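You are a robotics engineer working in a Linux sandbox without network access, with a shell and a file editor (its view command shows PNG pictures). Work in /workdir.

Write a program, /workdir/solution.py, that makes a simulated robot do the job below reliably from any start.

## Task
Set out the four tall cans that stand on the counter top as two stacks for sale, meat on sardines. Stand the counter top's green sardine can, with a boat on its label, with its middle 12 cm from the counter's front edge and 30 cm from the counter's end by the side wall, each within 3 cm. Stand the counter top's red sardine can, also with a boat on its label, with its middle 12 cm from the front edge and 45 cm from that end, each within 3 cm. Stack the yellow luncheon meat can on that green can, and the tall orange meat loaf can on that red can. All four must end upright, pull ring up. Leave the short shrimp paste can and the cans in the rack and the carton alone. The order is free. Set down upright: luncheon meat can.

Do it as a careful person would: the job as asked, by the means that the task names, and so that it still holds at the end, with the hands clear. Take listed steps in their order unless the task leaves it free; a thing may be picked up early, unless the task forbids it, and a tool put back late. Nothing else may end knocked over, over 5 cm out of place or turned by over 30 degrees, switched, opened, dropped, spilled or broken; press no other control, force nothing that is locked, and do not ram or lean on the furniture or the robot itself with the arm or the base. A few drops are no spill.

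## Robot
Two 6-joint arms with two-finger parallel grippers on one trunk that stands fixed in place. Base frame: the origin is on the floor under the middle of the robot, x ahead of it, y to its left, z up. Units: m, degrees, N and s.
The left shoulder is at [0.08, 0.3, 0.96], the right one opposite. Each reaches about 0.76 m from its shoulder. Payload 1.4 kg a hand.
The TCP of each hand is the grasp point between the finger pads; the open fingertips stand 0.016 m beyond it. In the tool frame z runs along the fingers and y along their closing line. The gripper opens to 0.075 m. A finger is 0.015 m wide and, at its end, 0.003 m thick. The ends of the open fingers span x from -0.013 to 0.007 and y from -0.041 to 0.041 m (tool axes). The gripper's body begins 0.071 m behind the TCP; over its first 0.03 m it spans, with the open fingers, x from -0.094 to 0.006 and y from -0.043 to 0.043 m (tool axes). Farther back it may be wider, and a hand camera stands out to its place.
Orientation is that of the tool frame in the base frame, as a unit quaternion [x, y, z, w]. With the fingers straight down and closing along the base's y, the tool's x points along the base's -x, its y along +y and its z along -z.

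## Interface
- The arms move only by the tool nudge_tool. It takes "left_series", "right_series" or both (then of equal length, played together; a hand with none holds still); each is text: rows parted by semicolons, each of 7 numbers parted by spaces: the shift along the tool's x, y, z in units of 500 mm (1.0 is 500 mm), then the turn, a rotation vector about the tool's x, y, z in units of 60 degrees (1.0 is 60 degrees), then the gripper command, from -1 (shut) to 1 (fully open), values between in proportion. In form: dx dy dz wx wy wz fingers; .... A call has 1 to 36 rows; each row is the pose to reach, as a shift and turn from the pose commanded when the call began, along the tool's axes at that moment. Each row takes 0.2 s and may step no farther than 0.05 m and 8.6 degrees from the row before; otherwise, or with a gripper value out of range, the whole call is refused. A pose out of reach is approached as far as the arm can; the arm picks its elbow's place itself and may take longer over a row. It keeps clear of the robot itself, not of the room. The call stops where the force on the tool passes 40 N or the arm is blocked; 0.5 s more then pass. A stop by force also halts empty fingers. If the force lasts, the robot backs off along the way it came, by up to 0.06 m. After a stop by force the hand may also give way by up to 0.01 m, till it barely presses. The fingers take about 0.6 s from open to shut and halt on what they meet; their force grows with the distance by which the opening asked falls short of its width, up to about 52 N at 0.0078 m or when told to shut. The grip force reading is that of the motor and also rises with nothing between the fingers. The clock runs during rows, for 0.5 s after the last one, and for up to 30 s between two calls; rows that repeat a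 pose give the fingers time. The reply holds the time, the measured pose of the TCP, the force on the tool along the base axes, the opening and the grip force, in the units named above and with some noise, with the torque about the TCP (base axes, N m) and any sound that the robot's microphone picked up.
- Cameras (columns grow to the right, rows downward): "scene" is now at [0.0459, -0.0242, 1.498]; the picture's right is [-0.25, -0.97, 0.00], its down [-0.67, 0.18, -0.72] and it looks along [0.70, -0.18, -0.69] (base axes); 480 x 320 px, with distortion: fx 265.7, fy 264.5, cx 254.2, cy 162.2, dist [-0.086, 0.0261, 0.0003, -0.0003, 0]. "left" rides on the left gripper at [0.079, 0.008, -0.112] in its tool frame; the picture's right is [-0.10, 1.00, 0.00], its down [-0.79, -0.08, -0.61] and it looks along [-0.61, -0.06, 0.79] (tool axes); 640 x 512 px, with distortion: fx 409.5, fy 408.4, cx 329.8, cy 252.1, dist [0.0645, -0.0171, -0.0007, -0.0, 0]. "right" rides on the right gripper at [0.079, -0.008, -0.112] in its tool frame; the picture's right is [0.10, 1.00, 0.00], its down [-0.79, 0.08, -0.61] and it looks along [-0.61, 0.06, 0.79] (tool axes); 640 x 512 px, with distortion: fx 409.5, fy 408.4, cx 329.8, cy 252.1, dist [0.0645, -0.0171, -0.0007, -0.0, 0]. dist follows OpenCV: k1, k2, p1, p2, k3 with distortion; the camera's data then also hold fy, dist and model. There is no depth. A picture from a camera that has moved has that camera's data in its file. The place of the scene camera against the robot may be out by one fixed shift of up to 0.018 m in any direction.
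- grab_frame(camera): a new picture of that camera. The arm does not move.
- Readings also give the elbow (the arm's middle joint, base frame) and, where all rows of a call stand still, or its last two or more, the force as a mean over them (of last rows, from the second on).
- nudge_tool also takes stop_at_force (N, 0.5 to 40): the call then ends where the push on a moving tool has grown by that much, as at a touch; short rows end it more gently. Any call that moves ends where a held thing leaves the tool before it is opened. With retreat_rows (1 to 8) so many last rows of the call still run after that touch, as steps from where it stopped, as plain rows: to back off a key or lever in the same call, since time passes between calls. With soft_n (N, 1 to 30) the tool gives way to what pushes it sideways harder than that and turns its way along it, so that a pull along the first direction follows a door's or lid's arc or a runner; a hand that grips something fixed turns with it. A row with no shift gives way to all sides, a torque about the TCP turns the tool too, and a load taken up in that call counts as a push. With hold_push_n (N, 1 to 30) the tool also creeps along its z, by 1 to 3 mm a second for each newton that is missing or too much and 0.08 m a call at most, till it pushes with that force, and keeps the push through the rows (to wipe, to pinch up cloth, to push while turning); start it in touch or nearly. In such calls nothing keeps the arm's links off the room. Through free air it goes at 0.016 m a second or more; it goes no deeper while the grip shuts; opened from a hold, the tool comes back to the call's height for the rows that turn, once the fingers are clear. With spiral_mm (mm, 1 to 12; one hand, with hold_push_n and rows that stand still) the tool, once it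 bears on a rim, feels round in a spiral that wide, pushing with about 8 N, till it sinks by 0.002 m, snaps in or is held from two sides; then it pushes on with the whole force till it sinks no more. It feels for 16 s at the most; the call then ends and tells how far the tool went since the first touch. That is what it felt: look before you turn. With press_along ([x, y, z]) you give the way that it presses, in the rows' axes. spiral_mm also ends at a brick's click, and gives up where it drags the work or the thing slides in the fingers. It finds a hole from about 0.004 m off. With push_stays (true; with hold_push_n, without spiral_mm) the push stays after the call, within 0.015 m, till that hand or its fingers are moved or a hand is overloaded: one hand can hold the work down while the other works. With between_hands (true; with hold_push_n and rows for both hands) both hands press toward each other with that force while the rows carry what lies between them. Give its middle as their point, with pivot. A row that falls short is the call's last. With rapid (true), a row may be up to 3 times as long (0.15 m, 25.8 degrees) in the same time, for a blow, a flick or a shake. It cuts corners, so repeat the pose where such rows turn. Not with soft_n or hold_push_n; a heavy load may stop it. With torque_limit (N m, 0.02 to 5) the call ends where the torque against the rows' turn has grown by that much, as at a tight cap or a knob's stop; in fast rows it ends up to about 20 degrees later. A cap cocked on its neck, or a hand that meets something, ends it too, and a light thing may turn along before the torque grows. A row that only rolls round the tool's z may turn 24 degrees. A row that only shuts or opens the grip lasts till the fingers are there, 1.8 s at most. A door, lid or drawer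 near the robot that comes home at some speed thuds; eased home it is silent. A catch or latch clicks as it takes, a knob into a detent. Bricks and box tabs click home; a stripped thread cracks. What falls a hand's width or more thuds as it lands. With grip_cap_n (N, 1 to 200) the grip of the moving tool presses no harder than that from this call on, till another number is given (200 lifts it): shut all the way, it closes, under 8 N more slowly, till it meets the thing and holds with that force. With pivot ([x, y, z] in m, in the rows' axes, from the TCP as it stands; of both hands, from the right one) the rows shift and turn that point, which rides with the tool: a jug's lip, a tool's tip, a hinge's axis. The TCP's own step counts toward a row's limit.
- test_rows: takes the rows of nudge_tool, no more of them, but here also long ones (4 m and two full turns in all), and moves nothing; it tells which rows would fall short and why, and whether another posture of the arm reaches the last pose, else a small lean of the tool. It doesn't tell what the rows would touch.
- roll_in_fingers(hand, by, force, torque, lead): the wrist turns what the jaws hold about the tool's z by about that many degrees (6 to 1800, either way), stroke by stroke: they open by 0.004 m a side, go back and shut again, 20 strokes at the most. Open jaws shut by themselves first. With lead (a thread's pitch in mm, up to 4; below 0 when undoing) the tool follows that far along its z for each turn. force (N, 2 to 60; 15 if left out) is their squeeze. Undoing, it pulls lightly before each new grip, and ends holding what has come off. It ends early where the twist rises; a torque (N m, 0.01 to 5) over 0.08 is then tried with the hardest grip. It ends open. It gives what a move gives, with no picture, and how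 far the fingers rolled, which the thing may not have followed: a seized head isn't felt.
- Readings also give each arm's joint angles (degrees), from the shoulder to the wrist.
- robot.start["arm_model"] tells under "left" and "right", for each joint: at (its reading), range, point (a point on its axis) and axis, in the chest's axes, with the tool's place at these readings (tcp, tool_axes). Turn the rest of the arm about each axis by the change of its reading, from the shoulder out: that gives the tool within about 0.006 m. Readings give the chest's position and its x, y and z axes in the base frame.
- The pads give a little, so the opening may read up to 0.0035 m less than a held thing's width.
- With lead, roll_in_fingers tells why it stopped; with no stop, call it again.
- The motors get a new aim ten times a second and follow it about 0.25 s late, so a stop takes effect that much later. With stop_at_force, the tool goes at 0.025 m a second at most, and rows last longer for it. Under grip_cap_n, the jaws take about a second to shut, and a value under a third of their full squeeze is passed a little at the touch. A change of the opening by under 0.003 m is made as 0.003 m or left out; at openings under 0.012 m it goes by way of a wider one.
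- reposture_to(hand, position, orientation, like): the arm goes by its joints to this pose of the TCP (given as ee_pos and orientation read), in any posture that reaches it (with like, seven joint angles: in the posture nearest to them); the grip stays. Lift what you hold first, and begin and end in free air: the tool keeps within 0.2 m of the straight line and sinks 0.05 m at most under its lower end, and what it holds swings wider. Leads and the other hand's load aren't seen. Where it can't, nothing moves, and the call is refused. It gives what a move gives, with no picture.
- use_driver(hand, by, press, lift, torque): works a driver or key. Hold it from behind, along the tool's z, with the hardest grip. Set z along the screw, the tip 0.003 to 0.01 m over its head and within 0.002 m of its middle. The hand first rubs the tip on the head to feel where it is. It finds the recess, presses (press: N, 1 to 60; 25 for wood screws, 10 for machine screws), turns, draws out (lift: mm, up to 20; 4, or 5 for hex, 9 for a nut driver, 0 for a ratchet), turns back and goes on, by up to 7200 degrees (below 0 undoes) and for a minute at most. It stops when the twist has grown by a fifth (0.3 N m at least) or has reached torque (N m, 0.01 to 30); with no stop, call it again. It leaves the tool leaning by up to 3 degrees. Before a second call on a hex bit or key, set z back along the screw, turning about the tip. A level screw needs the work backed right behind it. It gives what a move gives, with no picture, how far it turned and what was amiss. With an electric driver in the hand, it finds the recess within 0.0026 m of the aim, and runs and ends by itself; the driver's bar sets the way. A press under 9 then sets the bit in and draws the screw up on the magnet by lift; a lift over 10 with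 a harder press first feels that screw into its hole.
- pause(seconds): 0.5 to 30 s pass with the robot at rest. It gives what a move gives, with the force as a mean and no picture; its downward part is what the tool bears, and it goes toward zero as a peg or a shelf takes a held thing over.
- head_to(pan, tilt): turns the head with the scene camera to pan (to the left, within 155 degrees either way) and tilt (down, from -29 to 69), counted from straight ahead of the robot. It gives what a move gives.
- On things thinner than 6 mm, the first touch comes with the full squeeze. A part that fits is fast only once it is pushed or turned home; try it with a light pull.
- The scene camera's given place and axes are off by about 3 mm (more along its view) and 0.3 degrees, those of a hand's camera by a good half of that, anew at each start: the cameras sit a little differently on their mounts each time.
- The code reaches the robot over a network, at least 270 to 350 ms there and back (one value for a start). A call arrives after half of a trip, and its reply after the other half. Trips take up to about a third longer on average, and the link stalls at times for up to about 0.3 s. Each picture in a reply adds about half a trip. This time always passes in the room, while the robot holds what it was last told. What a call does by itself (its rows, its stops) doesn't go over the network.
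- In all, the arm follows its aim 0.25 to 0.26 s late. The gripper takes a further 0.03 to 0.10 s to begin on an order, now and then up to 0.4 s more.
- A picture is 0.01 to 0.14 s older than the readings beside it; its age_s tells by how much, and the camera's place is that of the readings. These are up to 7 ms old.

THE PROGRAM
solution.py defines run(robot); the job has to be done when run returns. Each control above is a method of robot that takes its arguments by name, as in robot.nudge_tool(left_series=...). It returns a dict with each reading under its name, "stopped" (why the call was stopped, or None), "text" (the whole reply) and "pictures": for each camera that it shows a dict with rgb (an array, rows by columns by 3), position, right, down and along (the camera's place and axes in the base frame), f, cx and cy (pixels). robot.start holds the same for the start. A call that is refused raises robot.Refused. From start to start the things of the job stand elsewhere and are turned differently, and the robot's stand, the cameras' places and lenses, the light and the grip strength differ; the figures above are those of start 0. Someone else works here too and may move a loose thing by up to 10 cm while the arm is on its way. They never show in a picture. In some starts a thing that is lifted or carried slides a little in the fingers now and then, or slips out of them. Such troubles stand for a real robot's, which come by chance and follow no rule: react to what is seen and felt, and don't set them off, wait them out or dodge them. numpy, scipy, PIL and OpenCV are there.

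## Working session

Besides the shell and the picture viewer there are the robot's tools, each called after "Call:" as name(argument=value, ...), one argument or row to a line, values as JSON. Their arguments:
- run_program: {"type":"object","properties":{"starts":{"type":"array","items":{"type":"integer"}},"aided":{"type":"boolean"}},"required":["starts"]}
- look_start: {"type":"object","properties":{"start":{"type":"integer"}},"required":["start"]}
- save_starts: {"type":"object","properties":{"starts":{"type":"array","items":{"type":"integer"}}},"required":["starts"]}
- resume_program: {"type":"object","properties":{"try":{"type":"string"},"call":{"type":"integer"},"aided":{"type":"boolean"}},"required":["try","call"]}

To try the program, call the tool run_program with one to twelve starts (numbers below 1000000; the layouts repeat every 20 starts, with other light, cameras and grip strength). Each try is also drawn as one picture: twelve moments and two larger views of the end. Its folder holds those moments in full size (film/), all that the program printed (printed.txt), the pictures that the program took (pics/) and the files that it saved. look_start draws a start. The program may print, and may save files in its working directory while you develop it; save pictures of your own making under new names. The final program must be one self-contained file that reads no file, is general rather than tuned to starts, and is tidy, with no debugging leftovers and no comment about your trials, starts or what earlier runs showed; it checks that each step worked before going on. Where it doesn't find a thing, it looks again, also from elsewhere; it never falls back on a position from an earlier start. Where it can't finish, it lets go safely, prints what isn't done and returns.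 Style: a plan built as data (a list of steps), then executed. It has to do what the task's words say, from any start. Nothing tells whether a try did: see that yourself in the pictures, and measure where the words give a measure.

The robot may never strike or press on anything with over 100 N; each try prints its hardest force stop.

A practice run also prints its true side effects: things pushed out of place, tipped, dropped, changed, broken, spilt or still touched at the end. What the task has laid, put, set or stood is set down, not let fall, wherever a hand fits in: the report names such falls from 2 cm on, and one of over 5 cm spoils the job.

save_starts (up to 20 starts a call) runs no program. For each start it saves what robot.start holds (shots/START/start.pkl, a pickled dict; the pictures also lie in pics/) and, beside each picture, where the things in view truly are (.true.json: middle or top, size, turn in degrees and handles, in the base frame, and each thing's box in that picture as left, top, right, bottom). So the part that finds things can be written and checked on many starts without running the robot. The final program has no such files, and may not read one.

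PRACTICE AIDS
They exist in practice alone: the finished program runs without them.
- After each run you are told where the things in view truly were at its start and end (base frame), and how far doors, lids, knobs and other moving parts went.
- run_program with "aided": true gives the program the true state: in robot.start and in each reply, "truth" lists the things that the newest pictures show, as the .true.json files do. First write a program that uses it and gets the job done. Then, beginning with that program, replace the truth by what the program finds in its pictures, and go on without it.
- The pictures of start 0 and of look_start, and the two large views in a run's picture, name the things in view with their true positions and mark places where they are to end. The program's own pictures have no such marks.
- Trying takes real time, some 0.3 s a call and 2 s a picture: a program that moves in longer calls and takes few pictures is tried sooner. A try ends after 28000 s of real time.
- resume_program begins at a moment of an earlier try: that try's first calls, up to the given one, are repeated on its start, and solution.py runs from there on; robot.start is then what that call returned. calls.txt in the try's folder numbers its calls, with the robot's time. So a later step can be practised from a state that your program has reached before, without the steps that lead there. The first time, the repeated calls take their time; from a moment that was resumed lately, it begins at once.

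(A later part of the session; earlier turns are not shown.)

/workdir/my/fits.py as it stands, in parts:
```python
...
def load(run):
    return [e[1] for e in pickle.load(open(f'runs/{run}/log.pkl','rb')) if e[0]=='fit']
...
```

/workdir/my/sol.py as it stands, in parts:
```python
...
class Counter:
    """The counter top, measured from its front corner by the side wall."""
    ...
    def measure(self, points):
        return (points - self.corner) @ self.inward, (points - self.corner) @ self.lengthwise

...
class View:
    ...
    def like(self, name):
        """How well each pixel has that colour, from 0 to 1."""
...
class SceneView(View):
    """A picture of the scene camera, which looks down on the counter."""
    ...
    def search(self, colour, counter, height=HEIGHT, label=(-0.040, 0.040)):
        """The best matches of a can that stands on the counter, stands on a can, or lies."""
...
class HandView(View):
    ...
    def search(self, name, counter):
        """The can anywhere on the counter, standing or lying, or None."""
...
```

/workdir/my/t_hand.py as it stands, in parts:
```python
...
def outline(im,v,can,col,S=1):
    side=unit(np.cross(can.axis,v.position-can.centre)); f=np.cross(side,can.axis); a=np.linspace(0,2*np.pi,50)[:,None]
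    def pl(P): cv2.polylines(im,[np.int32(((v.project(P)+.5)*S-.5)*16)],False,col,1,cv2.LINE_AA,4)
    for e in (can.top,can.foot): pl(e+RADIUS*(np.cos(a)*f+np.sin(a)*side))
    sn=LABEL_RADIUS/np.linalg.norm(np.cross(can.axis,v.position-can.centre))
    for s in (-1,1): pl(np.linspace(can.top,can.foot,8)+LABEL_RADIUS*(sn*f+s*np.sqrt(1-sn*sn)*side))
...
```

Call:
run_program(
  starts=[1,11,12,14,16,18],
  aided=true,
)

```text
start 1: the program ran to its end; ended at 478 s after 248 calls; force stops 0; side effects: none; picture: runs/009_start1/film.png
truly, at the start (base frame, m): boat-label sardine can middle [0.52, -0.086, 0.964], turned -17.0 degrees; counter top top [0.62, 0.3, 0.92], turned -90.0 degrees; boat-label sardine can middle [0.528, 0.203, 0.964], turned 141.0 degrees; luncheon meat can middle [0.58, 0.0, 0.964], turned -90.0 degrees; meat loaf can middle [0.56, 0.111, 0.964], turned -92.0 degrees; card drawer middle [0.498, 0.582, 0.848], slid to 0.0 (shut 0.0, open 0.28); price card middle [0.68, -0.2, 0.92], turned -82.0 degrees; sardine carton front flap middle [0.643, 0.55, 0.983], turned to 248.0 degrees (shut 0.0, open 252.0); cloth drawer middle [0.498, 0.009, 0.848], slid to 0.0 (shut 0.0, open 0.28)
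truly, at the end (base frame, m): boat-label sardine can middle [0.46, -0.013, 0.964], turned -18.0 degrees; counter top top [0.62, 0.3, 0.92], turned -90.0 degrees; boat-label sardine can middle [0.466, 0.128, 0.964], turned 140.0 degrees; luncheon meat can middle [0.516, -0.137, 0.964], turned 172.0 degrees; meat loaf can middle [0.56, 0.111, 0.964], turned -92.0 degrees; card drawer middle [0.498, 0.582, 0.848], slid to 0.0 (shut 0.0, open 0.28); sardine carton front flap middle [0.643, 0.55, 0.983], turned to 248.0 degrees (shut 0.0, open 252.0); price card middle [0.68, -0.2, 0.92], turned -82.0 degrees
truly, parts that move: card drawer slides from 0 (shut) to 280 (open) mm: 0 at the start, 0 to 0 on the way, 0 at the end; sardine carton front flap turns from 0 (shut) to 252 (open) degrees: 248 at the start, 248 to 248 on the way, 248 at the end; cloth drawer slides from 0 (shut) to 280 (open) mm: 0 at the start, 0 to 0 on the way, 0 at the end; sardine carton right flap turns from 0 (shut) to 194 (open) degrees: 186 at the start, 186 to 186 on the way, 186 at the end
Could not stack the luncheon meat can on the green sardine can: the green sardine can has moved.
Could not stack the luncheon meat can on the green sardine can: the green sardine can has moved.
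Not done: stack the luncheon meat can on the green sardine can.
Not done: stack the meat loaf can on the red sardine can.
END t 477 green [2.0, 5.0] red [8.0, -4.0] y-g [56.0, -124.0, 0.0] o-r [94.0, -17.0, 0.0] [0, 0, 0, 0]

start 11: the program ran to its end; ended at 252 s after 125 calls; force stops 0; side effects: none; picture: runs/009_start11/film.png
truly, at the start (base frame, m): boat-label sardine can middle [0.529, -0.16, 0.964], turned 77.0 degrees; counter top top [0.62, 0.25, 0.92], turned -90.0 degrees; boat-label sardine can middle [0.526, 0.181, 0.964], turned -74.0 degrees; luncheon meat can middle [0.565, -0.065, 0.964], turned 53.0 degrees; meat loaf can middle [0.584, 0.082, 0.964], turned -67.0 degrees; card drawer middle [0.498, 0.532, 0.848], slid to 0.0 (shut 0.0, open 0.28); sardine carton front flap middle [0.643, 0.5, 0.983], turned to 248.0 degrees (shut 0.0, open 252.0); cloth drawer middle [0.498, -0.041, 0.848], slid to 0.0 (shut 0.0, open 0.28)
truly, at the end (base frame, m): boat-label sardine can middle [0.463, -0.066, 0.964], turned 77.0 degrees; counter top top [0.62, 0.25, 0.92], turned -90.0 degrees; boat-label sardine can middle [0.462, 0.088, 0.964], turned -72.0 degrees; luncheon meat can middle [0.463, -0.066, 1.051], turned 7.0 degrees; meat loaf can middle [0.461, 0.088, 1.051], turned -34.0 degrees; card drawer middle [0.498, 0.532, 0.848], slid to 0.0 (shut 0.0, open 0.28); sardine carton front flap middle [0.643, 0.5, 0.983], turned to 248.0 degrees (shut 0.0, open 252.0); price card middle [0.68, -0.25, 0.92], turned -82.0 degrees
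truly, parts that move: card drawer slides from 0 (shut) to 280 (open) mm: 0 at the start, 0 to 0 on the way, 0 at the end; sardine carton front flap turns from 0 (shut) to 252 (open) degrees: 248 at the start, 248 to 248 on the way, 248 at the end; cloth drawer slides from 0 (shut) to 280 (open) mm: 0 at the start, 0 to 0 on the way, 0 at the end; sardine carton right flap turns from 0 (shut) to 194 (open) degrees: 186 at the start, 186 to 186 on the way, 186 at the end
Both stacks stand.
END t 251 green [5.0, 2.0] red [4.0, 6.0] y-g [0.0, 0.0, 87.0] o-r [-1.0, 0.0, 87.0] [0, 0, 0, 0]

start 12: the program ran to its end; ended at 321 s after 156 calls; force stops 0; side effects: none; picture: runs/009_start12/film.png
truly, at the start (base frame, m): boat-label sardine can middle [0.547, -0.066, 0.964], turned 79.0 degrees; counter top top [0.62, 0.35, 0.92], turned -90.0 degrees; boat-label sardine can middle [0.525, 0.25, 0.964], turned 124.0 degrees; luncheon meat can middle [0.577, 0.035, 0.964], turned -152.0 degrees; meat loaf can middle [0.58, 0.17, 0.964], turned -90.0 degrees; card drawer middle [0.498, 0.632, 0.848], slid to 0.0 (shut 0.0, open 0.28); price card middle [0.68, -0.15, 0.92], turned -82.0 degrees; sardine carton front flap middle [0.643, 0.6, 0.983], turned to 248.0 degrees (shut 0.0, open 252.0)
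truly, at the end (base frame, m): boat-label sardine can middle [0.463, 0.04, 0.964], turned 67.0 degrees; counter top top [0.62, 0.35, 0.92], turned -90.0 degrees; boat-label sardine can middle [0.463, 0.175, 0.964], turned 124.0 degrees; luncheon meat can middle [0.465, 0.04, 1.051], turned 178.0 degrees; meat loaf can middle [0.464, 0.174, 1.051], turned -103.0 degrees
truly, parts that move: card drawer slides from 0 (shut) to 280 (open) mm: 0 at the start, 0 to 0 on the way, 0 at the end; sardine carton front flap turns from 0 (shut) to 252 (open) degrees: 248 at the start, 248 to 248 on the way, 248 at the end; cloth drawer slides from 0 (shut) to 280 (open) mm: 0 at the start, 0 to 0 on the way, 0 at the end; sardine carton right flap turns from 0 (shut) to 194 (open) degrees: 186 at the start, 186 to 186 on the way, 186 at the end
Could not stack the meat loaf can on the red sardine can: the left hand stopped: stopped in row 5 (left hand): the held thing left the tool; the commanded pose is now the measured one.
Both stacks stand.
END t 320 green [5.0, 8.0] red [5.0, -7.0] y-g [2.0, 0.0, 87.0] o-r [1.0, -1.0, 87.0] [0, 0, 0, 0]

start 14: the program ran to its end; ended at 468 s after 228 calls; force stops 0; side effects: none; picture: runs/009_start14/film.png
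truly, at the start (base frame, m): boat-label sardine can middle [0.529, -0.162, 0.964], turned -19.0 degrees; counter top top [0.62, 0.25, 0.92], turned -90.0 degrees; boat-label sardine can middle [0.551, 0.162, 0.964], turned 147.0 degrees; luncheon meat can middle [0.578, -0.063, 0.964], turned -103.0 degrees; meat loaf can middle [0.561, 0.068, 0.964], turned -47.0 degrees; card drawer middle [0.498, 0.532, 0.848], slid to 0.0 (shut 0.0, open 0.28); sardine carton front flap middle [0.643, 0.5, 0.983], turned to 248.0 degrees (shut 0.0, open 252.0); cloth drawer middle [0.498, -0.041, 0.848], slid to 0.0 (shut 0.0, open 0.28); sardine carton right flap middle [0.755, 0.329, 1.017], turned to 186.0 degrees (shut 0.0, open 194.0)
truly, at the end (base frame, m): boat-label sardine can middle [0.463, -0.062, 0.964], turned -18.0 degrees; counter top top [0.62, 0.25, 0.92], turned -90.0 degrees; boat-label sardine can middle [0.465, 0.081, 0.964], turned 148.0 degrees; luncheon meat can middle [0.464, -0.058, 1.051], turned -140.0 degrees; meat loaf can middle [0.561, 0.068, 0.964], turned -47.0 degrees; card drawer middle [0.498, 0.532, 0.848], slid to 0.0 (shut 0.0, open 0.28); sardine carton front flap middle [0.643, 0.5, 0.983], turned to 248.0 degrees (shut 0.0, open 252.0); price card middle [0.68, -0.25, 0.92], turned -82.0 degrees
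truly, parts that move: card drawer slides from 0 (shut) to 280 (open) mm: 0 at the start, 0 to 0 on the way, 0 at the end; sardine carton front flap turns from 0 (shut) to 252 (open) degrees: 248 at the start, 248 to 248 on the way, 248 at the end; cloth drawer slides from 0 (shut) to 280 (open) mm: 0 at the start, 0 to 0 on the way, 0 at the end; sardine carton right flap turns from 0 (shut) to 194 (open) degrees: 186 at the start, 186 to 186 on the way, 186 at the end
20s    TRUE moved green [529.0, -162.0, 964.0] -> [476.0, -122.0, 964.0] 0
Could not stand the green sardine can 12 cm from the front edge and 30 cm from the end: the right hand's camera does not see the green sardine can.
Not done: stack the meat loaf can on the red sardine can.
END t 467 green [5.0, 6.0] red [7.0, -1.0] y-g [1.0, 4.0, 87.0] o-r [96.0, -13.0, 0.0] [0, 0, 0, 0]

start 16: the program ran to its end; ended at 479 s after 246 calls; force stops 0; side effects: none; picture: runs/009_start16/film.png
truly, at the start (base frame, m): boat-label sardine can middle [0.588, -0.181, 0.964], turned -120.0 degrees; counter top top [0.67, 0.2, 0.92], turned -90.0 degrees; boat-label sardine can middle [0.603, 0.111, 0.964], turned 82.0 degrees; luncheon meat can middle [0.63, -0.1, 0.964], turned -90.0 degrees; meat loaf can middle [0.614, 0.021, 0.964], turned 26.0 degrees; card drawer middle [0.548, 0.482, 0.848], slid to 0.0 (shut 0.0, open 0.28); cloth drawer middle [0.548, -0.091, 0.848], slid to 0.0 (shut 0.0, open 0.28); price card middle [0.73, -0.3, 0.92], turned -82.0 degrees; sardine carton front flap middle [0.693, 0.45, 0.983], turned to 248.0 degrees (shut 0.0, open 252.0); end cupboard right door middle [0.388, -0.23, 0.455], turned to 0.0 degrees (shut 0.0, open 100.0); inner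 cupboard right door middle [0.388, 0.343, 0.455], turned to 0.0 degrees (shut 0.0, open 100.0)
truly, at the end (base frame, m): boat-label sardine can middle [0.506, -0.119, 0.964], turned -120.0 degrees; counter top top [0.67, 0.2, 0.92], turned -90.0 degrees; boat-label sardine can middle [0.514, 0.02, 0.964], turned 124.0 degrees; luncheon meat can middle [0.561, -0.236, 0.964], turned -120.0 degrees; meat loaf can middle [0.623, 0.024, 0.964], turned 34.0 degrees; card drawer middle [0.548, 0.482, 0.848], slid to 0.0 (shut 0.0, open 0.28); sardine carton front flap middle [0.693, 0.45, 0.983], turned to 248.0 degrees (shut 0.0, open 252.0); cloth drawer middle [0.548, -0.091, 0.848], slid to 0.0 (shut 0.0, open 0.28)
truly, parts that move: card drawer slides from 0 (shut) to 280 (open) mm: 0 at the start, 0 to 0 on the way, 0 at the end; cloth drawer slides from 0 (shut) to 280 (open) mm: 0 at the start, 0 to 0 on the way, 0 at the end; sardine carton front flap turns from 0 (shut) to 252 (open) degrees: 248 at the start, 248 to 248 on the way, 248 at the end; end cupboard right door turns from 0 (shut) to 100 (open) degrees: 0 at the start, 0 to 0 on the way, 0 at the end; inner cupboard right door turns from 0 (shut) to 100 (open) degrees: 0 at the start, 0 to 0 on the way, 0 at the end; sardine carton right flap turns from 0 (shut) to 194 (open) degrees: 186 at the start, 186 to 186 on the way, 186 at the end
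Could not stack the meat loaf can on the red sardine can: the meat loaf can is not in the fingers.
Could not look everywhere: the left hand has no clear way.
Could not look everywhere: the left hand has no clear way.
Could not look everywhere: the left hand has no clear way.
Could not look everywhere: the left hand has no clear way.
Not done: stack the luncheon meat can on the green sardine can.
Not done: stack the meat loaf can on the red sardine can.
END t 477 green [-2.0, -1.0] red [6.0, -12.0] y-g [55.0, -117.0, 0.0] o-r [109.0, 4.0, 0.0] [0, 0, 0, 0]

start 18: the program ran to its end; ended at 257 s after 130 calls; force stops 0; side effects: none; picture: runs/009_start18/film.png
truly, at the start (base frame, m): boat-label sardine can middle [0.538, -0.131, 0.964], turned -163.0 degrees; counter top top [0.62, 0.25, 0.92], turned -90.0 degrees; boat-label sardine can middle [0.53, 0.187, 0.964], turned -14.0 degrees; luncheon meat can middle [0.565, -0.032, 0.964], turned -73.0 degrees; meat loaf can middle [0.589, 0.079, 0.964], turned -43.0 degrees; card drawer middle [0.498, 0.532, 0.848], slid to 0.0 (shut 0.0, open 0.28); sardine carton front flap middle [0.643, 0.5, 0.983], turned to 248.0 degrees (shut 0.0, open 252.0); cloth drawer middle [0.498, -0.041, 0.848], slid to 0.0 (shut 0.0, open 0.28); sardine carton right flap middle [0.755, 0.329, 1.017], turned to 186.0 degrees (shut 0.0, open 194.0)
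truly, at the end (base frame, m): boat-label sardine can middle [0.46, -0.066, 0.964], turned -163.0 degrees; counter top top [0.62, 0.25, 0.92], turned -90.0 degrees; boat-label sardine can middle [0.465, 0.079, 0.964], turned -15.0 degrees; luncheon meat can middle [0.46, -0.066, 1.051], turned -87.0 degrees; meat loaf can middle [0.464, 0.077, 1.051], turned -12.0 degrees; card drawer middle [0.498, 0.532, 0.848], slid to 0.0 (shut 0.0, open 0.28); sardine carton front flap middle [0.643, 0.5, 0.983], turned to 248.0 degrees (shut 0.0, open 252.0); price card middle [0.68, -0.25, 0.92], turned -82.0 degrees
truly, parts that move: card drawer slides from 0 (shut) to 280 (open) mm: 0 at the start, 0 to 0 on the way, 0 at the end; sardine carton front flap turns from 0 (shut) to 252 (open) degrees: 248 at the start, 248 to 248 on the way, 248 at the end; cloth drawer slides from 0 (shut) to 280 (open) mm: 0 at the start, 0 to 0 on the way, 0 at the end; sardine carton right flap turns from 0 (shut) to 194 (open) degrees: 186 at the start, 186 to 186 on the way, 186 at the end
Both stacks stand.
END t 256 green [2.0, 2.0] red [7.0, -3.0] y-g [0.0, 0.0, 87.0] o-r [-1.0, -2.0, 87.0] [0, 0, 0, 0]
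```

```bash
cd /workdir; for s in 1 14 16; do echo == $s; grep -E "^(TAKE|GLANCE|TROUBLE|FINGERS)|TRUE" runs/009_start$s/trace.txt | grep -v "unseen set() {}" | cut -c1-230; done
```

```text
== 1
GLANCE 0.0 unseen set() {'green': ([182.1, 230.5], 963), 'red': ([189.0, 522.2], 963), 'yellow': ([241.1, 317.8], 963), 'orange': ([220.6, 428.6], 963)}
TAKE green right az 30.0 pitch 55
FINGERS -1 green [520.0, -86.0, 964.0] 0 -> [520.0, -86.0, 964.0] 0 op 0.0525 twist [-0.4, -0.0, 0.6]
FINGERS 1 green [461.0, -12.0, 965.0] 2 -> [461.0, -12.0, 964.0] 0 op 0.0747 twist [-0.4, -0.5, 0.6]
GLANCE 0.0 unseen set() {'red': ([189.0, 522.2], 963), 'yellow': ([240.8, 317.8], 963), 'orange': ([221.0, 428.6], 963), 'green': ([123.9, 306.2], 963)}
TAKE red left az -30.0 pitch 55
FINGERS -1 red [528.0, 203.0, 964.0] 0 -> [527.0, 202.0, 964.0] 0 op 0.0522 twist [0.8, 0.0, -1.1]
FINGERS 1 red [465.0, 128.0, 965.0] 2 -> [466.0, 128.0, 964.0] 0 op 0.0751 twist [0.9, 2.3, -1.1]
GLANCE 0.0 unseen set() {'yellow': ([240.8, 317.8], 963), 'orange': ([220.6, 428.6], 963), 'green': ([123.9, 305.9], 963), 'red': ([125.8, 447.3], 963)}
TAKE yellow right az 67.5 pitch 55
FINGERS -1 yellow [580.0, 0.0, 964.0] 0 -> [580.0, 0.0, 964.0] 0 op 0.0525 twist [-0.0, -0.5, 0.0]
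GLANCE 0.015 unseen set() {'green': ([227.1, 45.4], 947)}
TROUBLE stack the luncheon meat can on the green sardine can the green sardine can has moved
FINGERS 1 yellow [585.0, 7.0, 965.0] 2 -> [586.0, 7.0, 964.0] 0 op 0.0751 twist [-0.0, 0.3, 0.0]
GLANCE 0.0 unseen set() {'orange': ([220.6, 428.6], 963), 'green': ([123.4, 304.7], 963), 'red': ([125.8, 447.3], 963), 'yellow': ([248.4, 325.0], 963)}
TAKE yellow right az 67.5 pitch 55
FINGERS -1 yellow [586.0, 7.0, 964.0] 0 -> [588.0, 7.0, 964.0] 0 op 0.0522 twist [-0.1, 0.3, 0.1]
GLANCE 0.015 unseen set() {'green': ([236.3, 61.4], 947)}
TROUBLE stack the luncheon meat can on the green sardine can the green sardine can has moved
FINGERS 1 yellow [595.0, 12.0, 965.0] 2 -> [597.0, 13.0, 964.0] 0 op 0.0751 twist [-0.1, 0.3, 0.1]
GLANCE 0.0 unseen set() {'orange': ([220.6, 428.6], 963), 'green': ([123.4, 304.7], 963), 'red': ([125.8, 447.3], 963), 'yellow': ([259.4, 330.6], 963)}
TAKE yellow right az 52.5 pitch 55
FINGERS -1 yellow [597.0, 13.0, 964.0] 0 -> [597.0, 13.0, 964.0] 0 op 0.0525 twist [-0.2, 0.3, 0.2]
FINGERS 1 yellow [460.0, -14.0, 1052.0] 2 -> [461.0, -14.0, 1051.0] 0 op 0.0751 twist [-0.2, 0.2, 0.2]
GLANCE 0.0 unseen set() {'orange': ([220.6, 428.6], 963), 'green': ([123.5, 304.7], 963), 'red': ([125.8, 447.3], 963), 'yellow': ([121.5, 304.0], 1051)}
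TAKE yellow right az 30.0 pitch 55
FINGERS -1 yellow [461.0, -14.0, 1051.0] 0 -> [461.0, -14.0, 1051.0] 0 op 0.0511 twist [0.5, 0.2, -0.7]
FINGERS 1 yellow [515.0, -137.0, 964.0] 2 -> [516.0, -137.0, 964.0] 0 op 0.0751 twist [0.5, -0.2, -0.7]
GLANCE 0.0 unseen set() {'orange': ([220.6, 428.6], 963), 'green': ([122.6, 304.0], 963), 'red': ([125.8, 447.3], 963), 'yellow': ([177.5, 179.7], 963)}
TAKE yellow right az 30.0 pitch 55
FINGERS -1 yellow [516.0, -137.0, 964.0] 0 -> [517.0, -137.0, 964.0] 0 op 0.0525 twist [0.0, -0.2, -0.0]
FINGERS 1 yellow [458.0, -13.0, 1055.0] 4 -> [461.0, -11.0, 1051.0] 0 op 0.0747 twist [0.0, -0.2, -0.0]
GLANCE 0.0 unseen set() {'orange': ([220.6, 428.6], 963), 'green': ([123.5, 303.2], 963), 'red': ([125.8, 447.3], 963), 'yellow': ([122.6, 305.9], 1051)}
TAKE yellow right az 30.0 pitch 55
FINGERS -1 yellow [461.0, -11.0, 1051.0] 0 -> [461.0, -12.0, 1051.0] 0 op 0.0525 twist [-0.0, -0.2, 0.1]
GLANCE 0.015 unseen set() {'green': ([116.5, 20.1], 947)}
FINGERS 1 yellow [515.0, -137.0, 964.0] 2 -> [516.0, -137.0, 964.0] 0 op 0.0751 twist [-0.0, 0.4, 0.1]
GLANCE 0.0 unseen set() {'orange': ([220.6, 428.6], 963), 'green': ([122.2, 303.6], 963), 'red': ([125.8, 447.3], 963), 'yellow': ([177.1, 179.4], 963)}
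== 14
GLANCE 0.0 unseen set() {'green': ([191.3, 203.5], 963), 'red': ([212.9, 531.0], 963), 'yellow': ([239.2, 304.4], 963), 'orange': ([222.9, 435.4], 963)}
TAKE green right az 30.0 pitch 55
20s    TRUE moved green [529.0, -162.0, 964.0] -> [476.0, -122.0, 964.0] 0
TROUBLE stand the green sardine can 12 cm from the front edge and 30 cm from the end the right hand's camera does not see the green sardine can
GLANCE 0.0 unseen set() {'red': ([212.9, 531.0], 963), 'yellow': ([239.3, 303.6], 963), 'orange': ([222.9, 435.4], 963), 'green': ([137.9, 244.6], 963)}
TAKE green right az 30.0 pitch 55
FINGERS -1 green [476.0, -122.0, 964.0] 0 -> [476.0, -122.0, 964.0] 0 op 0.0524 twist [-0.4, 0.0, 0.5]
FINGERS 1 green [463.0, -62.0, 964.0] 2 -> [463.0, -62.0, 964.0] 0 op 0.0749 twist [-0.4, -0.9, 0.5]
GLANCE 0.0 unseen set() {'red': ([212.9, 531.0], 963), 'yellow': ([240.0, 304.7], 963), 'orange': ([223.2, 435.7], 963), 'green': ([125.7, 305.5], 963)}
TAKE red left az -30.0 pitch 55
FINGERS -1 red [551.0, 162.0, 964.0] 0 -> [551.0, 162.0, 964.0] 0 op 0.0521 twist [1.0, -0.0, -1.4]
FINGERS 1 red [464.0, 81.0, 964.0] 2 -> [465.0, 81.0, 964.0] 0 op 0.0749 twist [1.1, 2.9, -1.3]
GLANCE 0.0 unseen set() {'yellow': ([240.4, 304.8], 963), 'orange': ([221.4, 435.7], 963), 'green': ([125.7, 304.7], 963), 'red': ([125.7, 449.9], 963)}
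TAKE yellow right az 67.5 pitch 55
FINGERS -1 yellow [578.0, -63.0, 964.0] 0 -> [576.0, -62.0, 964.0] 0 op 0.0521 twist [-0.2, -0.9, 0.3]
FINGERS 1 yellow [464.0, -62.0, 1052.0] 1 -> [465.0, -61.0, 1051.0] 0 op 0.0749 twist [-0.2, -0.7, 0.3]
GLANCE 0.0 unseen set() {'orange': ([221.4, 436.1], 963), 'green': ([125.4, 305.5], 963), 'red': ([125.7, 449.9], 963), 'yellow': ([125.7, 305.5], 1051)}
TAKE yellow right az 30.0 pitch 55
FINGERS -1 yellow [465.0, -61.0, 1051.0] 0 -> [466.0, -62.0, 1051.0] 0 op 0.0524 twist [-0.4, -0.7, 0.6]
FINGERS 1 yellow [507.0, -192.0, 964.0] 1 -> [508.0, -192.0, 964.0] 0 op 0.0745 twist [-0.4, -1.7, 0.6]
GLANCE 0.0 unseen set() {'orange': ([221.7, 435.7], 963), 'green': ([125.0, 305.1], 963), 'red': ([125.7, 449.9], 963), 'yellow': ([167.6, 174.9], 963)}
TAKE yellow right az 30.0 pitch 55
FINGERS -1 yellow [508.0, -192.0, 964.0] 0 -> [508.0, -192.0, 964.0] 0 op 0.0524 twist [-0.2, -1.7, 0.2]
FINGERS 1 yellow [465.0, -61.0, 1051.0] 0 -> [465.0, -60.0, 1051.0] 0 op 0.0749 twist [-0.2, -1.9, 0.2]
GLANCE 0.0 unseen set() {'orange': ([221.7, 435.7], 963), 'green': ([125.4, 305.1], 963), 'red': ([125.7, 449.9], 963), 'yellow': ([124.6, 306.6], 1051)}
TAKE yellow right az 30.0 pitch 55
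FINGERS -1 yellow [465.0, -60.0, 1051.0] 0 -> [466.0, -62.0, 1051.0] 0 op 0.0524 twist [-0.4, -1.9, 0.5]
FINGERS 1 yellow [504.0, -192.0, 964.0] 1 -> [504.0, -192.0, 964.0] 0 op 0.0749 twist [-0.4, -1.6, 0.5]
GLANCE 0.0 unseen set() {'orange': ([221.7, 435.7], 963), 'green': ([125.0, 305.1], 963), 'red': ([125.7, 449.9], 963), 'yellow': ([164.1, 173.8], 963)}
TAKE yellow right az 30.0 pitch 55
FINGERS -1 yellow [504.0, -192.0, 964.0] 0 -> [504.0, -192.0, 964.0] 0 op 0.0524 twist [-0.2, -1.6, 0.3]
FINGERS 1 yellow [464.0, -58.0, 1051.0] 0 -> [464.0, -58.0, 1051.0] 0 op 0.0749 twist [-0.2, -1.8, 0.3]
GLANCE 0.0 unseen set() {'orange': ([221.7, 435.7], 963), 'green': ([125.4, 305.9], 963), 'red': ([125.7, 449.5], 963), 'yellow': ([124.2, 308.9], 1051)}
== 16
GLANCE 0.0 unseen set() {'green': ([205.0, 239.7], 963), 'red': ([221.0, 536.8], 963), 'yellow': ([248.0, 321.9], 963), 'orange': ([231.2, 444.6], 963)}
TAKE green right az 30.0 pitch 55
FINGERS -1 green [588.0, -181.0, 964.0] 0 -> [588.0, -180.0, 964.0] 0 op 0.0516 twist [-1.4, 0.0, 1.9]
FINGERS 1 green [505.0, -118.0, 965.0] 1 -> [506.0, -118.0, 964.0] 0 op 0.0744 twist [-1.5, 1.6, 1.8]
GLANCE 0.0 unseen set() {'red': ([221.0, 536.8], 963), 'yellow': ([248.0, 321.9], 963), 'orange': ([231.2, 444.6], 963), 'green': ([122.6, 303.2], 963)}
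TAKE red left az -30.0 pitch 55
FINGERS -1 red [603.0, 111.0, 964.0] 0 -> [604.0, 112.0, 964.0] 0 op 0.0525 twist [-0.9, 0.0, 1.1]
FINGERS 1 red [505.0, 13.0, 966.0] 6 -> [506.0, 9.0, 964.0] 0 op 0.0744 twist [-0.8, -3.9, 1.2]
GLANCE 0.0 unseen {'orange'} {'yellow': ([248.0, 321.9], 963), 'green': ([122.6, 303.2], 963), 'red': ([121.5, 432.7], 963)}
GLANCE 0.0 unseen {'orange'} {}
TAKE red left az -30.0 pitch 55
FINGERS -1 red [506.0, 9.0, 964.0] 0 -> [508.0, 12.0, 964.0] 0 op 0.0519 twist [0.3, -3.9, -0.3]
GLANCE 0.015 unseen {'orange'} {}
FINGERS 1 red [509.0, 28.0, 971.0] 2 -> [514.0, 20.0, 964.0] 0 op 0.075 twist [0.3, -5.4, -0.3]
GLANCE 0.0 unseen {'orange'} {'yellow': ([248.0, 321.9], 963), 'green': ([122.6, 303.2], 963), 'red': ([128.4, 445.7], 963)}
GLANCE 0.0 unseen {'orange'} {}
TAKE yellow right az 60.0 pitch 55
FINGERS -1 yellow [630.0, -100.0, 964.0] 0 -> [629.0, -99.0, 964.0] 0 op 0.0516 twist [-2.4, 1.6, 3.1]
GLANCE 0.015 unseen {'orange'} {}
FINGERS 1 yellow [505.0, -116.0, 1052.0] 2 -> [506.0, -116.0, 1051.0] 0 op 0.0747 twist [-2.4, 2.8, 3.1]
GLANCE 0.0 unseen {'orange'} {'green': ([126.4, 302.4], 963), 'red': ([128.0, 446.1], 963), 'yellow': ([121.5, 305.5], 1051)}
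GLANCE 0.0 unseen {'orange'} {}
TAKE orange left az -67.5 pitch 68
GLANCE 0.008 unseen {'orange'} {}
FINGERS -1 orange [614.0, 21.0, 964.0] 0 -> [624.0, 24.0, 964.0] 1 op 0.0 twist [-2.8, -5.4, 3.5]
TROUBLE stack the meat loaf can on the red sardine can the meat loaf can is not in the fingers
FINGERS 1 orange [624.0, 24.0, 964.0] 1 -> [623.0, 24.0, 964.0] 0 op 0.0747 twist [-2.8, -5.4, 3.5]
GLANCE 0.0 unseen {'orange'} {'green': ([122.6, 303.2], 963), 'red': ([128.4, 445.7], 963), 'yellow': ([121.5, 305.5], 1051)}
GLANCE 0.0 unseen {'orange'} {}
TROUBLE look everywhere the left hand has no clear way
TAKE yellow right az 30.0 pitch 55
FINGERS -1 yellow [506.0, -116.0, 1051.0] 0 -> [507.0, -117.0, 1051.0] 0 op 0.0519 twist [-1.0, 2.8, 1.1]
GLANCE 0.015 unseen {'orange'} {}
FINGERS 1 yellow [561.0, -238.0, 965.0] 2 -> [562.0, -236.0, 964.0] 0 op 0.075 twist [-1.0, 1.9, 1.2]
GLANCE 0.0 unseen {'orange'} {'green': ([122.2, 302.5], 963), 'red': ([128.4, 445.7], 963), 'yellow': ([176.7, 183.2], 963)}
GLANCE 0.0 unseen {'orange'} {}
TROUBLE look everywhere the left hand has no clear way
TAKE yellow right az 30.0 pitch 55
FINGERS -1 yellow [562.0, -236.0, 964.0] 0 -> [561.0, -235.0, 964.0] 0 op 0.0516 twist [-1.8, 1.9, 2.2]
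GLANCE 0.015 unseen {'orange'} {}
FINGERS 1 yellow [506.0, -118.0, 1053.0] 3 -> [507.0, -118.0, 1051.0] 0 op 0.0747 twist [-1.8, 1.8, 2.2]
GLANCE 0.0 unseen {'orange'} {'green': ([122.2, 303.2], 963), 'red': ([129.5, 446.1], 963), 'yellow': ([121.1, 303.6], 1051)}
GLANCE 0.0 unseen {'orange'} {}
TROUBLE look everywhere the left hand has no clear way
TAKE yellow right az 30.0 pitch 55
FINGERS -1 yellow [507.0, -118.0, 1051.0] 0 -> [507.0, -118.0, 1051.0] 0 op 0.0519 twist [-1.1, 1.8, 1.3]
GLANCE 0.015 unseen {'orange'} {}
FINGERS 1 yellow [561.0, -237.0, 964.0] 1 -> [561.0, -236.0, 964.0] 0 op 0.075 twist [-1.1, 1.8, 1.3]
GLANCE 0.0 unseen {'orange'} {'green': ([122.2, 303.2], 963), 'red': ([129.5, 446.1], 963), 'yellow': ([175.6, 183.6], 963)}
GLANCE 0.0 unseen {'orange'} {}
TROUBLE look everywhere the left hand has no clear way
```

```bash
cd /workdir && awk '/TAKE red/{f=1} f{print} /TAKE yellow/{if(f) exit}' runs/009_start16/trace.txt | cut -c1-200; echo ....; awk '/TAKE orange/{f=1} f{print} /TAKE yellow/{if(f) exit}' runs/009_start16/trace.txt | cut -c1-200
```

```text
TAKE red left az -30.0 pitch 55
71s left move [202.3, -161.9, -76.2] err [-3.2, 1.0, -5.6] [0.2, 1.4, 0.1] shift [0.0, 0.0, 0.0] op 0.075 bias [0.0, 0.1, -0.1, -0.6, -0.1, -0.1] 
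  fit red OK d [-20.6, 7.2, -28.4] tilt [4.8, -0.8] q 0.91 0.43 vs true [0.5, 5.3, -28.7] 0
GLANCE 0.008 unseen set() {}
75s left move [22.5, -14.7, -45.9] err [2.5, -0.4, 1.9] [-0.1, -0.7, -0.2] shift [19.7, -8.8, 28.5] op 0.075 bias [0.1, 0.0, -0.0, -0.2, -0.0, 0.0] 
  fit red OK d [3.3, -1.7, 2.1] tilt [5.0, -2.8] q 0.92 0.41 vs true [24.3, -3.6, 1.9] 0
78s left move [31.9, -19.4, -18.1] err [0.8, 0.3, 1.5] [0.1, -0.3, 0.1] shift [16.4, -7.0, 26.4] op 0.075 bias [0.1, 0.1, 0.0, -0.2, -0.1, 0.1] 
  fit red OK d [2.1, -1.5, 3.5] tilt [3.7, -1.6] q 0.92 0.40 vs true [23.1, -3.4, 3.3] 0
81s left move [24.8, -15.0, -11.8] err [-1.4, -0.8, 0.4] [-0.1, 0.2, 0.0] shift [14.2, -5.7, 22.9] op 0.075 bias [-0.0, 0.2, -0.0, -0.3, -0.2, -0.1] 
  fit red OK d [2.4, -2.1, 1.9] tilt [3.1, -2.1] q 0.87 0.42 vs true [23.5, -4.0, 1.7] 0
84s left move [3.8, -1.4, 1.5] err [-0.3, 0.6, -0.7] [0.1, -0.0, -0.0] shift [11.8, -3.6, 21.0] op 0.075 bias [0.0, 0.2, -0.2, -0.2, -0.1, -0.0] 
86s left move [31.4, -18.6, -17.6] err [0.4, 0.2, -0.1] [0.1, -0.2, -0.2] shift [11.8, -3.6, 21.0] op 0.075 bias [0.0, 0.2, -0.2, -0.1, -0.1, 0.2] 
FINGERS -1 red [603.0, 111.0, 964.0] 0 -> [604.0, 112.0, 964.0] 0 op 0.0525 twist [-0.9, 0.0, 1.1]
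  fit red OK d [2.7, -1.2, 3.2] tilt [4.4, -2.8] q 0.91 0.44 vs true [23.0, -3.7, 2.9] 0
GLANCE 0.015 unseen set() {}
94s left move [0.0, 0.0, 24.0] err [1.2, -0.7, -7.5] [0.1, 0.6, 0.1] shift [8.6, -2.6, 17.9] op 0.0525 bias [0.0, -0.3, -0.1, 0.0, -0.1, 0.1] 
  fit red OK d [-0.0, 0.3, 0.3] tilt [1.6, -1.0] q 0.92 0.46 vs true [20.0, -2.6, 0.6] 1
99s left move [-101.0, -86.1, 7.3] err [-1.4, -0.7, 1.1] [-0.1, 0.0, -0.5] shift [8.6, -2.6, 17.9] op 0.0525 bias [-0.0, -0.1, -0.3, 0.0, 0.1, 0.2] 
  fit red OK d [0.7, -0.5, -0.5] tilt [-0.3, -0.2] q 0.92 0.46 vs true [22.1, 5.9, 4.4] 4
104s left move [0.5, 1.4, -16.5] err [0.5, -0.5, 6.7] [-0.5, -0.3, -0.2] shift [8.6, -2.6, 17.9] op 0.0525 bias [-0.0, -0.1, -0.3, 0.0, 0.1, 0.2] NF
105s left move [-0.5, 0.5, -10.7] err [-0.2, -1.0, 4.9] [-0.3, -0.2, -0.0] shift [8.6, -2.6, 17.9] op 0.0525 bias [-0.0, -0.1, -0.3, 0.0, 0.1, 0.2] NF
106s left move [0.2, 1.0, -8.9] err [0.8, 0.1, 5.3] [-0.4, -0.6, 0.1] shift [8.6, -2.6, 17.9] op 0.0525 bias [-0.0, -0.1, -0.3, 0.0, 0.1, 0.2] NF
108s left move [-0.8, -0.1, -9.3] err [2.0, -1.2, 9.5] [-0.7, -1.2, 0.0] shift [8.6, -2.6, 17.9] op 0.0525 bias [-0.0, -0.1, -0.3, 0.0, 0.1, 0.2] NF
109s left move [-2.0, 1.2, -13.5] err [3.7, -2.2, 13.4] [-1.2, -1.7, 0.2] shift [8.6, -2.6, 17.9] op 0.0525 bias [-0.0, -0.1, -0.3, 0.0, 0.1, 0.2] NF
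110s left move [0.0, 0.0, -2.0] err [0.7, -0.7, 2.4] [-0.3, -0.3, -0.0] shift [8.6, -2.6, 17.9] op 0.0525 bias [-0.0, -0.1, -0.3, 0.0, 0.1, 0.2] NF
FINGERS 1 red [505.0, 13.0, 966.0] 6 -> [506.0, 9.0, 964.0] 0 op 0.0744 twist [-0.8, -3.9, 1.2]
115s left move [-105.0, 0.8, 36.2] err [0.3, -0.5, -0.1] [-0.1, -0.2, 0.2] shift [8.6, -2.6, 17.9] op 0.0744 bias [-0.1, -0.2, -0.3, 0.1, -0.1, 0.1] 
119s left move [-126.2, 322.2, 107.0] err [-0.9, 1.1, -0.4] [-0.1, 0.3, 0.5] shift [8.6, -2.6, 17.9] op 0.0744 bias [0.1, -0.2, -0.2, -0.1, -0.2, -0.1] 
GLANCE 0.0 unseen {'orange'} {'yellow': ([248.0, 321.9], 963), 'green': ([122.6, 303.2], 963), 'red': ([121.5, 432.7], 963)}
GLANCE 0.0 unseen {'orange'} {}
123s left move [0.9, -41.1, 30.4] err [-0.3, -1.5, 0.7] [-0.5, -0.1, -0.1] shift [8.6, -2.6, 17.9] op 0.0744 bias [0.1, -0.2, -0.1, -0.1, 0.1, -0.1] 
  fit orange OK d [9.0, -4.9, -3.6] tilt [2.2, 0.7] q 0.77 0.27 vs true [6.8, -5.7, -3.8] 0
127s left move [0.3, 41.5, -30.7] err [-0.9, 2.0, 2.3] [1.2, -0.2, 0.6] shift [8.6, -2.6, 17.9] op 0.0744 bias [-0.2, -0.0, 0.1, -0.1, -0.8, -0.1] 
TAKE red left az -30.0 pitch 55
131s left move [105.2, -267.9, -78.2] err [-2.0, -0.6, -1.1] [-0.4, 0.5, -0.4] shift [8.6, -2.6, 17.9] op 0.0744 bias [-0.2, 0.1, -0.1, -0.2, -0.3, -0.1] 
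  fit red OK d [4.7, 13.9, -1.5] tilt [0.2, -2.5] q 0.95 0.41 vs true [24.1, 9.1, -1.7] 0
135s left move [44.7, -9.4, -23.7] err [2.1, -1.3, 1.7] [-0.3, -0.3, 0.1] shift [4.9, -15.0, 19.8] op 0.0744 bias [-0.1, -0.1, 0.1, -0.0, -0.3, -0.2] 
  fit red OK d [0.4, -0.3, 0.8] tilt [0.9, -1.4] q 0.94 0.38 vs true [19.9, -5.1, 0.6] 0
138s left move [29.2, -17.4, -19.2] err [-0.5, -0.8, 0.1] [-0.1, -0.0, -0.4] shift [4.7, -14.3, 19.0] op 0.0744 bias [-0.1, -0.0, 0.0, 0.1, -0.1, -0.0] 
  fit red OK d [-1.3, -1.2, 1.3] tilt [3.5, -1.9] q 0.94 0.45 vs true [18.1, -6.0, 1.1] 0
141s left move [22.6, -13.8, -12.6] err [-2.5, 0.0, -1.7] [0.0, 0.3, -0.2] shift [6.0, -13.2, 17.7] op 0.0744 bias [-0.2, 0.1, -0.3, 0.1, 0.0, -0.1] 
  fit red OK d [-0.2, -0.6, 0.8] tilt [2.1, -1.0] q 0.93 0.47 vs true [19.2, -5.4, 0.5] 0
144s left move [33.4, -18.6, -15.8] err [1.4, 1.3, 1.6] [0.0, -0.2, 0.2] shift [6.2, -12.6, 16.9] op 0.0744 bias [-0.1, 0.2, -0.2, 0.0, -0.0, -0.0] 
FINGERS -1 red [506.0, 9.0, 964.0] 0 -> [508.0, 12.0, 964.0] 0 op 0.0519 twist [0.3, -3.9, -0.3]
  fit red OK d [0.8, -0.2, 0.4] tilt [1.7, -1.1] q 0.93 0.43 vs true [19.6, -5.7, 0.2] 0
GLANCE 0.015 unseen {'orange'} {}
153s left move [0.0, 0.0, 24.0] err [0.4, 0.9, -5.0] [0.4, 0.6, 0.3] shift [3.9, -14.5, 16.6] op 0.0519 bias [-0.1, -0.2, -0.1, -0.2, -0.1, -0.1] 
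  fit red OK d [-0.0, 0.5, -0.3] tilt [1.2, -1.0] q 0.94 0.46 vs true [16.6, -7.6, 0.5] 1
158s left move [-1.4, 17.4, 5.4] err [-0.3, -0.2, -3.2] [0.2, 0.4, -0.3] shift [3.9, -14.5, 16.6] op 0.0519 bias [-0.0, -0.4, -0.1, -0.2, 0.0, 0.1] 
  fit red OK d [0.3, 0.1, -0.1] tilt [0.2, -0.2] q 0.94 0.45 vs true [16.6, -7.9, 1.5] 1
162s left move [-0.0, 0.5, -12.6] err [0.4, -0.6, 2.1] [-0.3, -0.4, -0.0] shift [3.9, -14.5, 16.6] op 0.0519 bias [-0.0, -0.4, -0.1, -0.2, 0.0, 0.1] NF
163s left move [-0.4, 0.6, -6.1] err [0.8, 0.1, 5.2] [-0.4, -0.5, 0.1] shift [3.9, -14.5, 16.6] op 0.0519 bias [-0.0, -0.4, -0.1, -0.2, 0.0, 0.1] NF
164s left move [-0.8, -0.1, -9.2] err [1.3, -0.5, 7.4] [-0.5, -0.8, 0.0] shift [3.9, -14.5, 16.6] op 0.0519 bias [-0.0, -0.4, -0.1, -0.2, 0.0, 0.1] NF
165s left move [0.0, 0.0, -2.0] err [0.9, -1.0, 2.1] [-0.3, -0.4, 0.1] shift [3.9, -14.5, 16.6] op 0.0519 bias [-0.0, -0.4, -0.1, -0.2, 0.0, 0.1] NF
FINGERS 1 red [509.0, 28.0, 971.0] 2 -> [514.0, 20.0, 964.0] 0 op 0.075 twist [0.3, -5.4, -0.3]
170s left move [0.0, 0.0, 110.0] err [-0.2, 0.6, 6.2] [-0.2, -0.6, 0.2] shift [3.9, -14.5, 16.6] op 0.075 bias [-0.1, -0.2, 0.3, -0.4, -0.1, 0.1] 
174s left move [-233.3, 322.0, 19.1] err [-0.9, -0.9, 0.5] [0.0, -0.4, 0.1] shift [3.9, -14.5, 16.6] op 0.075 bias [-0.1, 0.1, 0.1, -0.2, -0.2, -0.1] 
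GLANCE 0.0 unseen {'orange'} {'yellow': ([248.0, 321.9], 963), 'green': ([122.6, 303.2], 963), 'red': ([128.4, 445.7], 963)}
GLANCE 0.0 unseen {'orange'} {}
179s left move [0.9, -39.1, 29.5] err [1.9, 1.0, -1.7] [-0.3, 0.3, -0.0] shift [3.9, -14.5, 16.6] op 0.075 bias [0.1, -0.2, 0.0, -0.2, 0.0, 0.1] 
  fit orange OK d [-20.4, 18.7, 8.6] tilt [2.2, 2.1] q 0.80 0.26 vs true [9.8, -29.7, 8.4] 0
183s left move [-1.9, 39.0, -28.3] err [-0.4, 1.5, 2.0] [0.9, -0.1, 0.4] shift [3.9, -14.5, 16.6] op 0.075 bias [-0.2, -0.1, 0.2, -0.2, -0.6, 0.1] 
TAKE yellow right az 60.0 pitch 55
....
TAKE orange left az -67.5 pitch 68
268s left move [276.2, -183.6, -94.4] err [-0.2, 0.2, 5.5] [-0.2, -0.4, -0.2] shift [3.9, -14.5, 16.6] op 0.075 bias [0.1, 0.1, 0.7, -0.6, -0.2, 0.2] 
  fit orange OK d [-13.6, -16.4, 11.5] tilt [4.3, 2.5] q 0.76 0.40 vs true [7.4, -20.3, 11.2] 0
GLANCE 0.008 unseen {'orange'} {}
272s left move [9.9, -60.1, -7.2] err [0.6, -1.8, -0.9] [-0.2, -0.1, -0.1] shift [13.0, 0.1, 6.1] op 0.075 bias [-0.0, 0.1, 0.5, -0.2, -0.1, 0.1] 
  fit orange OK d [3.2, 0.9, -3.4] tilt [0.9, 0.6] q 0.78 0.39 vs true [24.3, -3.0, -3.6] 0
275s left move [18.6, -33.1, -12.2] err [0.5, 0.3, 3.2] [-0.2, -0.4, -0.1] shift [8.8, -1.2, 9.4] op 0.075 bias [0.0, 0.2, 0.7, -0.3, -0.0, 0.1] 
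  fit orange OK d [2.2, -1.2, -1.7] tilt [-0.1, 0.5] q 0.72 0.36 vs true [23.3, -5.1, -2.0] 0
278s left move [13.0, -28.5, -12.3] err [-1.0, -0.4, -0.7] [0.2, 0.5, 0.2] shift [6.6, -0.1, 11.1] op 0.075 bias [-0.0, 0.1, 1.0, -0.7, -0.2, 0.0] 
  fit orange OK d [2.4, -0.3, 0.4] tilt [0.3, 0.6] q 0.71 0.36 vs true [23.4, -4.2, 0.1] 0
282s left move [18.6, -36.0, -8.7] err [-3.1, 1.4, -20.4] [0.9, 2.7, 0.0] shift [3.9, 0.1, 10.8] op 0.075 bias [-0.0, -0.8, 0.6, -1.2, -0.2, 0.0] 
283s left move [3.1, -1.4, 20.4] err [4.8, -1.8, 33.4] [-1.5, -4.8, 0.2] shift [3.9, 0.1, 10.8] op 0.075 bias [-0.0, 0.1, -0.0, -0.3, -0.2, -0.0] 
FINGERS -1 orange [614.0, 21.0, 964.0] 0 -> [624.0, 24.0, 964.0] 1 op 0.0 twist [-2.8, -5.4, 3.5]
TROUBLE stack the meat loaf can on the red sardine can the meat loaf can is not in the fingers
FINGERS 1 orange [624.0, 24.0, 964.0] 1 -> [623.0, 24.0, 964.0] 0 op 0.0747 twist [-2.8, -5.4, 3.5]
291s left move [-41.9, 100.4, 22.4] err [-0.1, -0.8, -7.8] [0.1, 0.8, 0.0] shift [3.9, 0.1, 10.8] op 0.0747 bias [-0.1, -0.1, -0.5, -0.0, -0.2, -0.1] 
296s left move [-295.8, 231.6, 94.0] err [-0.1, -0.6, 5.8] [0.6, -1.1, -0.2] shift [3.9, 0.1, 10.8] op 0.0747 bias [-0.2, 0.2, -0.2, 0.1, -0.3, -0.1] 
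GLANCE 0.0 unseen {'orange'} {'green': ([122.6, 303.2], 963), 'red': ([128.4, 445.7], 963), 'yellow': ([121.5, 305.5], 1051)}
GLANCE 0.0 unseen {'orange'} {}
TROUBLE look everywhere the left hand has no clear way
TAKE yellow right az 30.0 pitch 55
```

View /workdir/runs/009_start16/film.png

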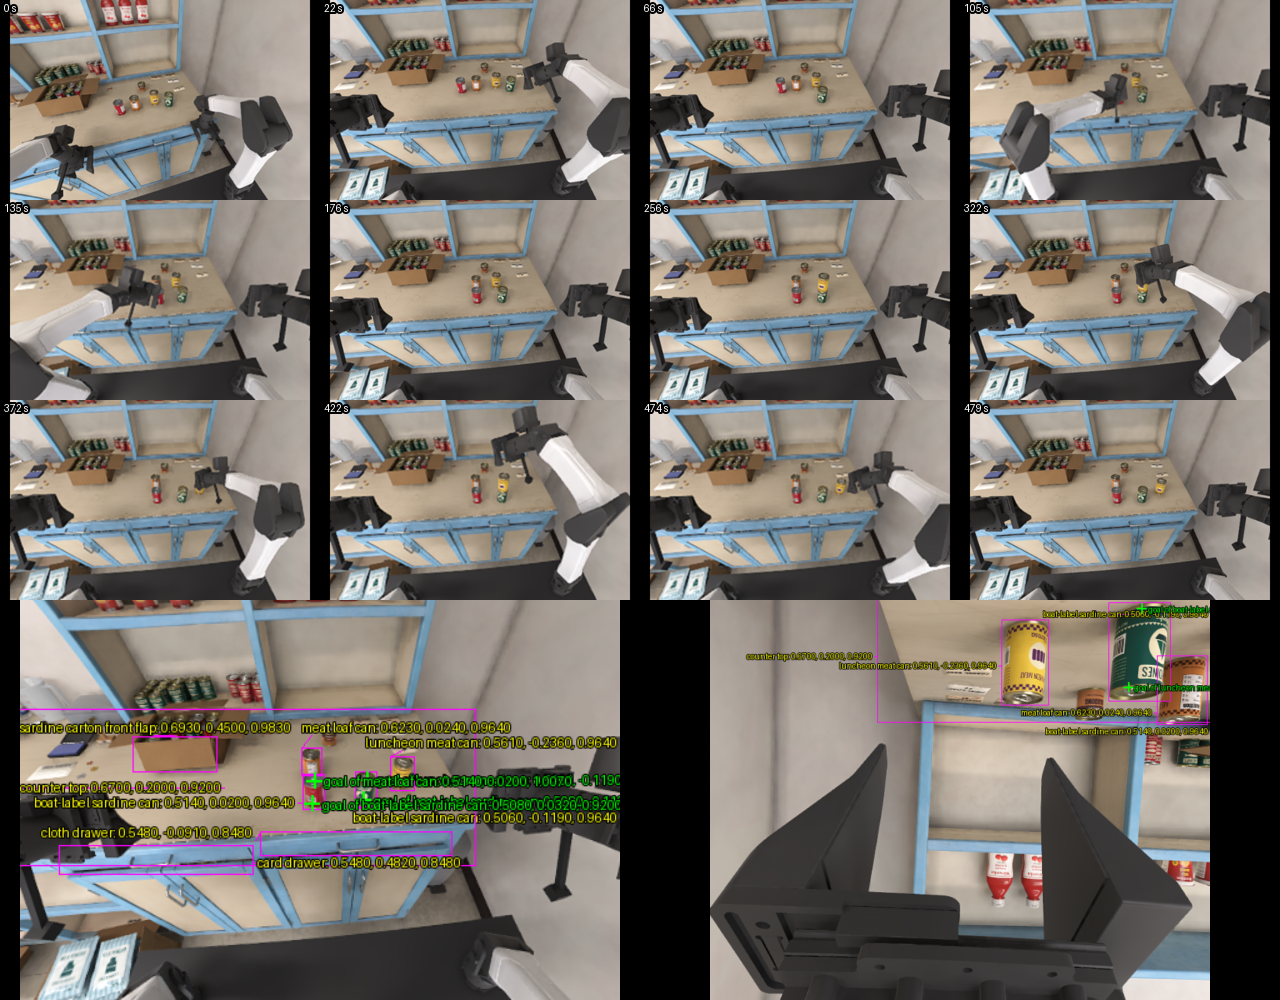

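```bash
cd /workdir && cat > my/t_gl.py <<'E'
import sys,pickle; sys.path.insert(0,'my')
from sol import *
from t_hand import outline
L=[e[1] for e in pickle.load(open(f'runs/{sys.argv[1]}/log.pkl','rb')) if e[0]=='scene']
ims=[]
for i in map(int,sys.argv[3:]):
    e=L[i]; v=SceneView(e['picture']); C=Counter(*e['counter'])
    im=cv2.resize(e['picture']['rgb'][:,:,::-1],None,fx=3,fy=3,interpolation=cv2.INTER_CUBIC)
    for can,q in v.search(v.like(sys.argv[2]),C):
        print(i,np.round(C.measure(can.centre),3),can.centre[2],round(q,2)); outline(im,v,can,(255,0,255),3)
    ims.append(im[200:700,600:1400])
cv2.imwrite('my/a.png',np.hstack(ims))
E
python my/t_gl.py 009_start1 green 5 7
```

```text
5 [0.1 0.3] 0.96375 0.87
5 [0.1 0.3] 1.05125 0.64
5 [0.1 0.3] 0.9470000000000001 0.58
7 [0.1 0.3] 0.96375 0.87
7 [0.1 0.3] 1.05125 0.64
7 [0.1 0.3] 0.9470000000000001 0.59
```

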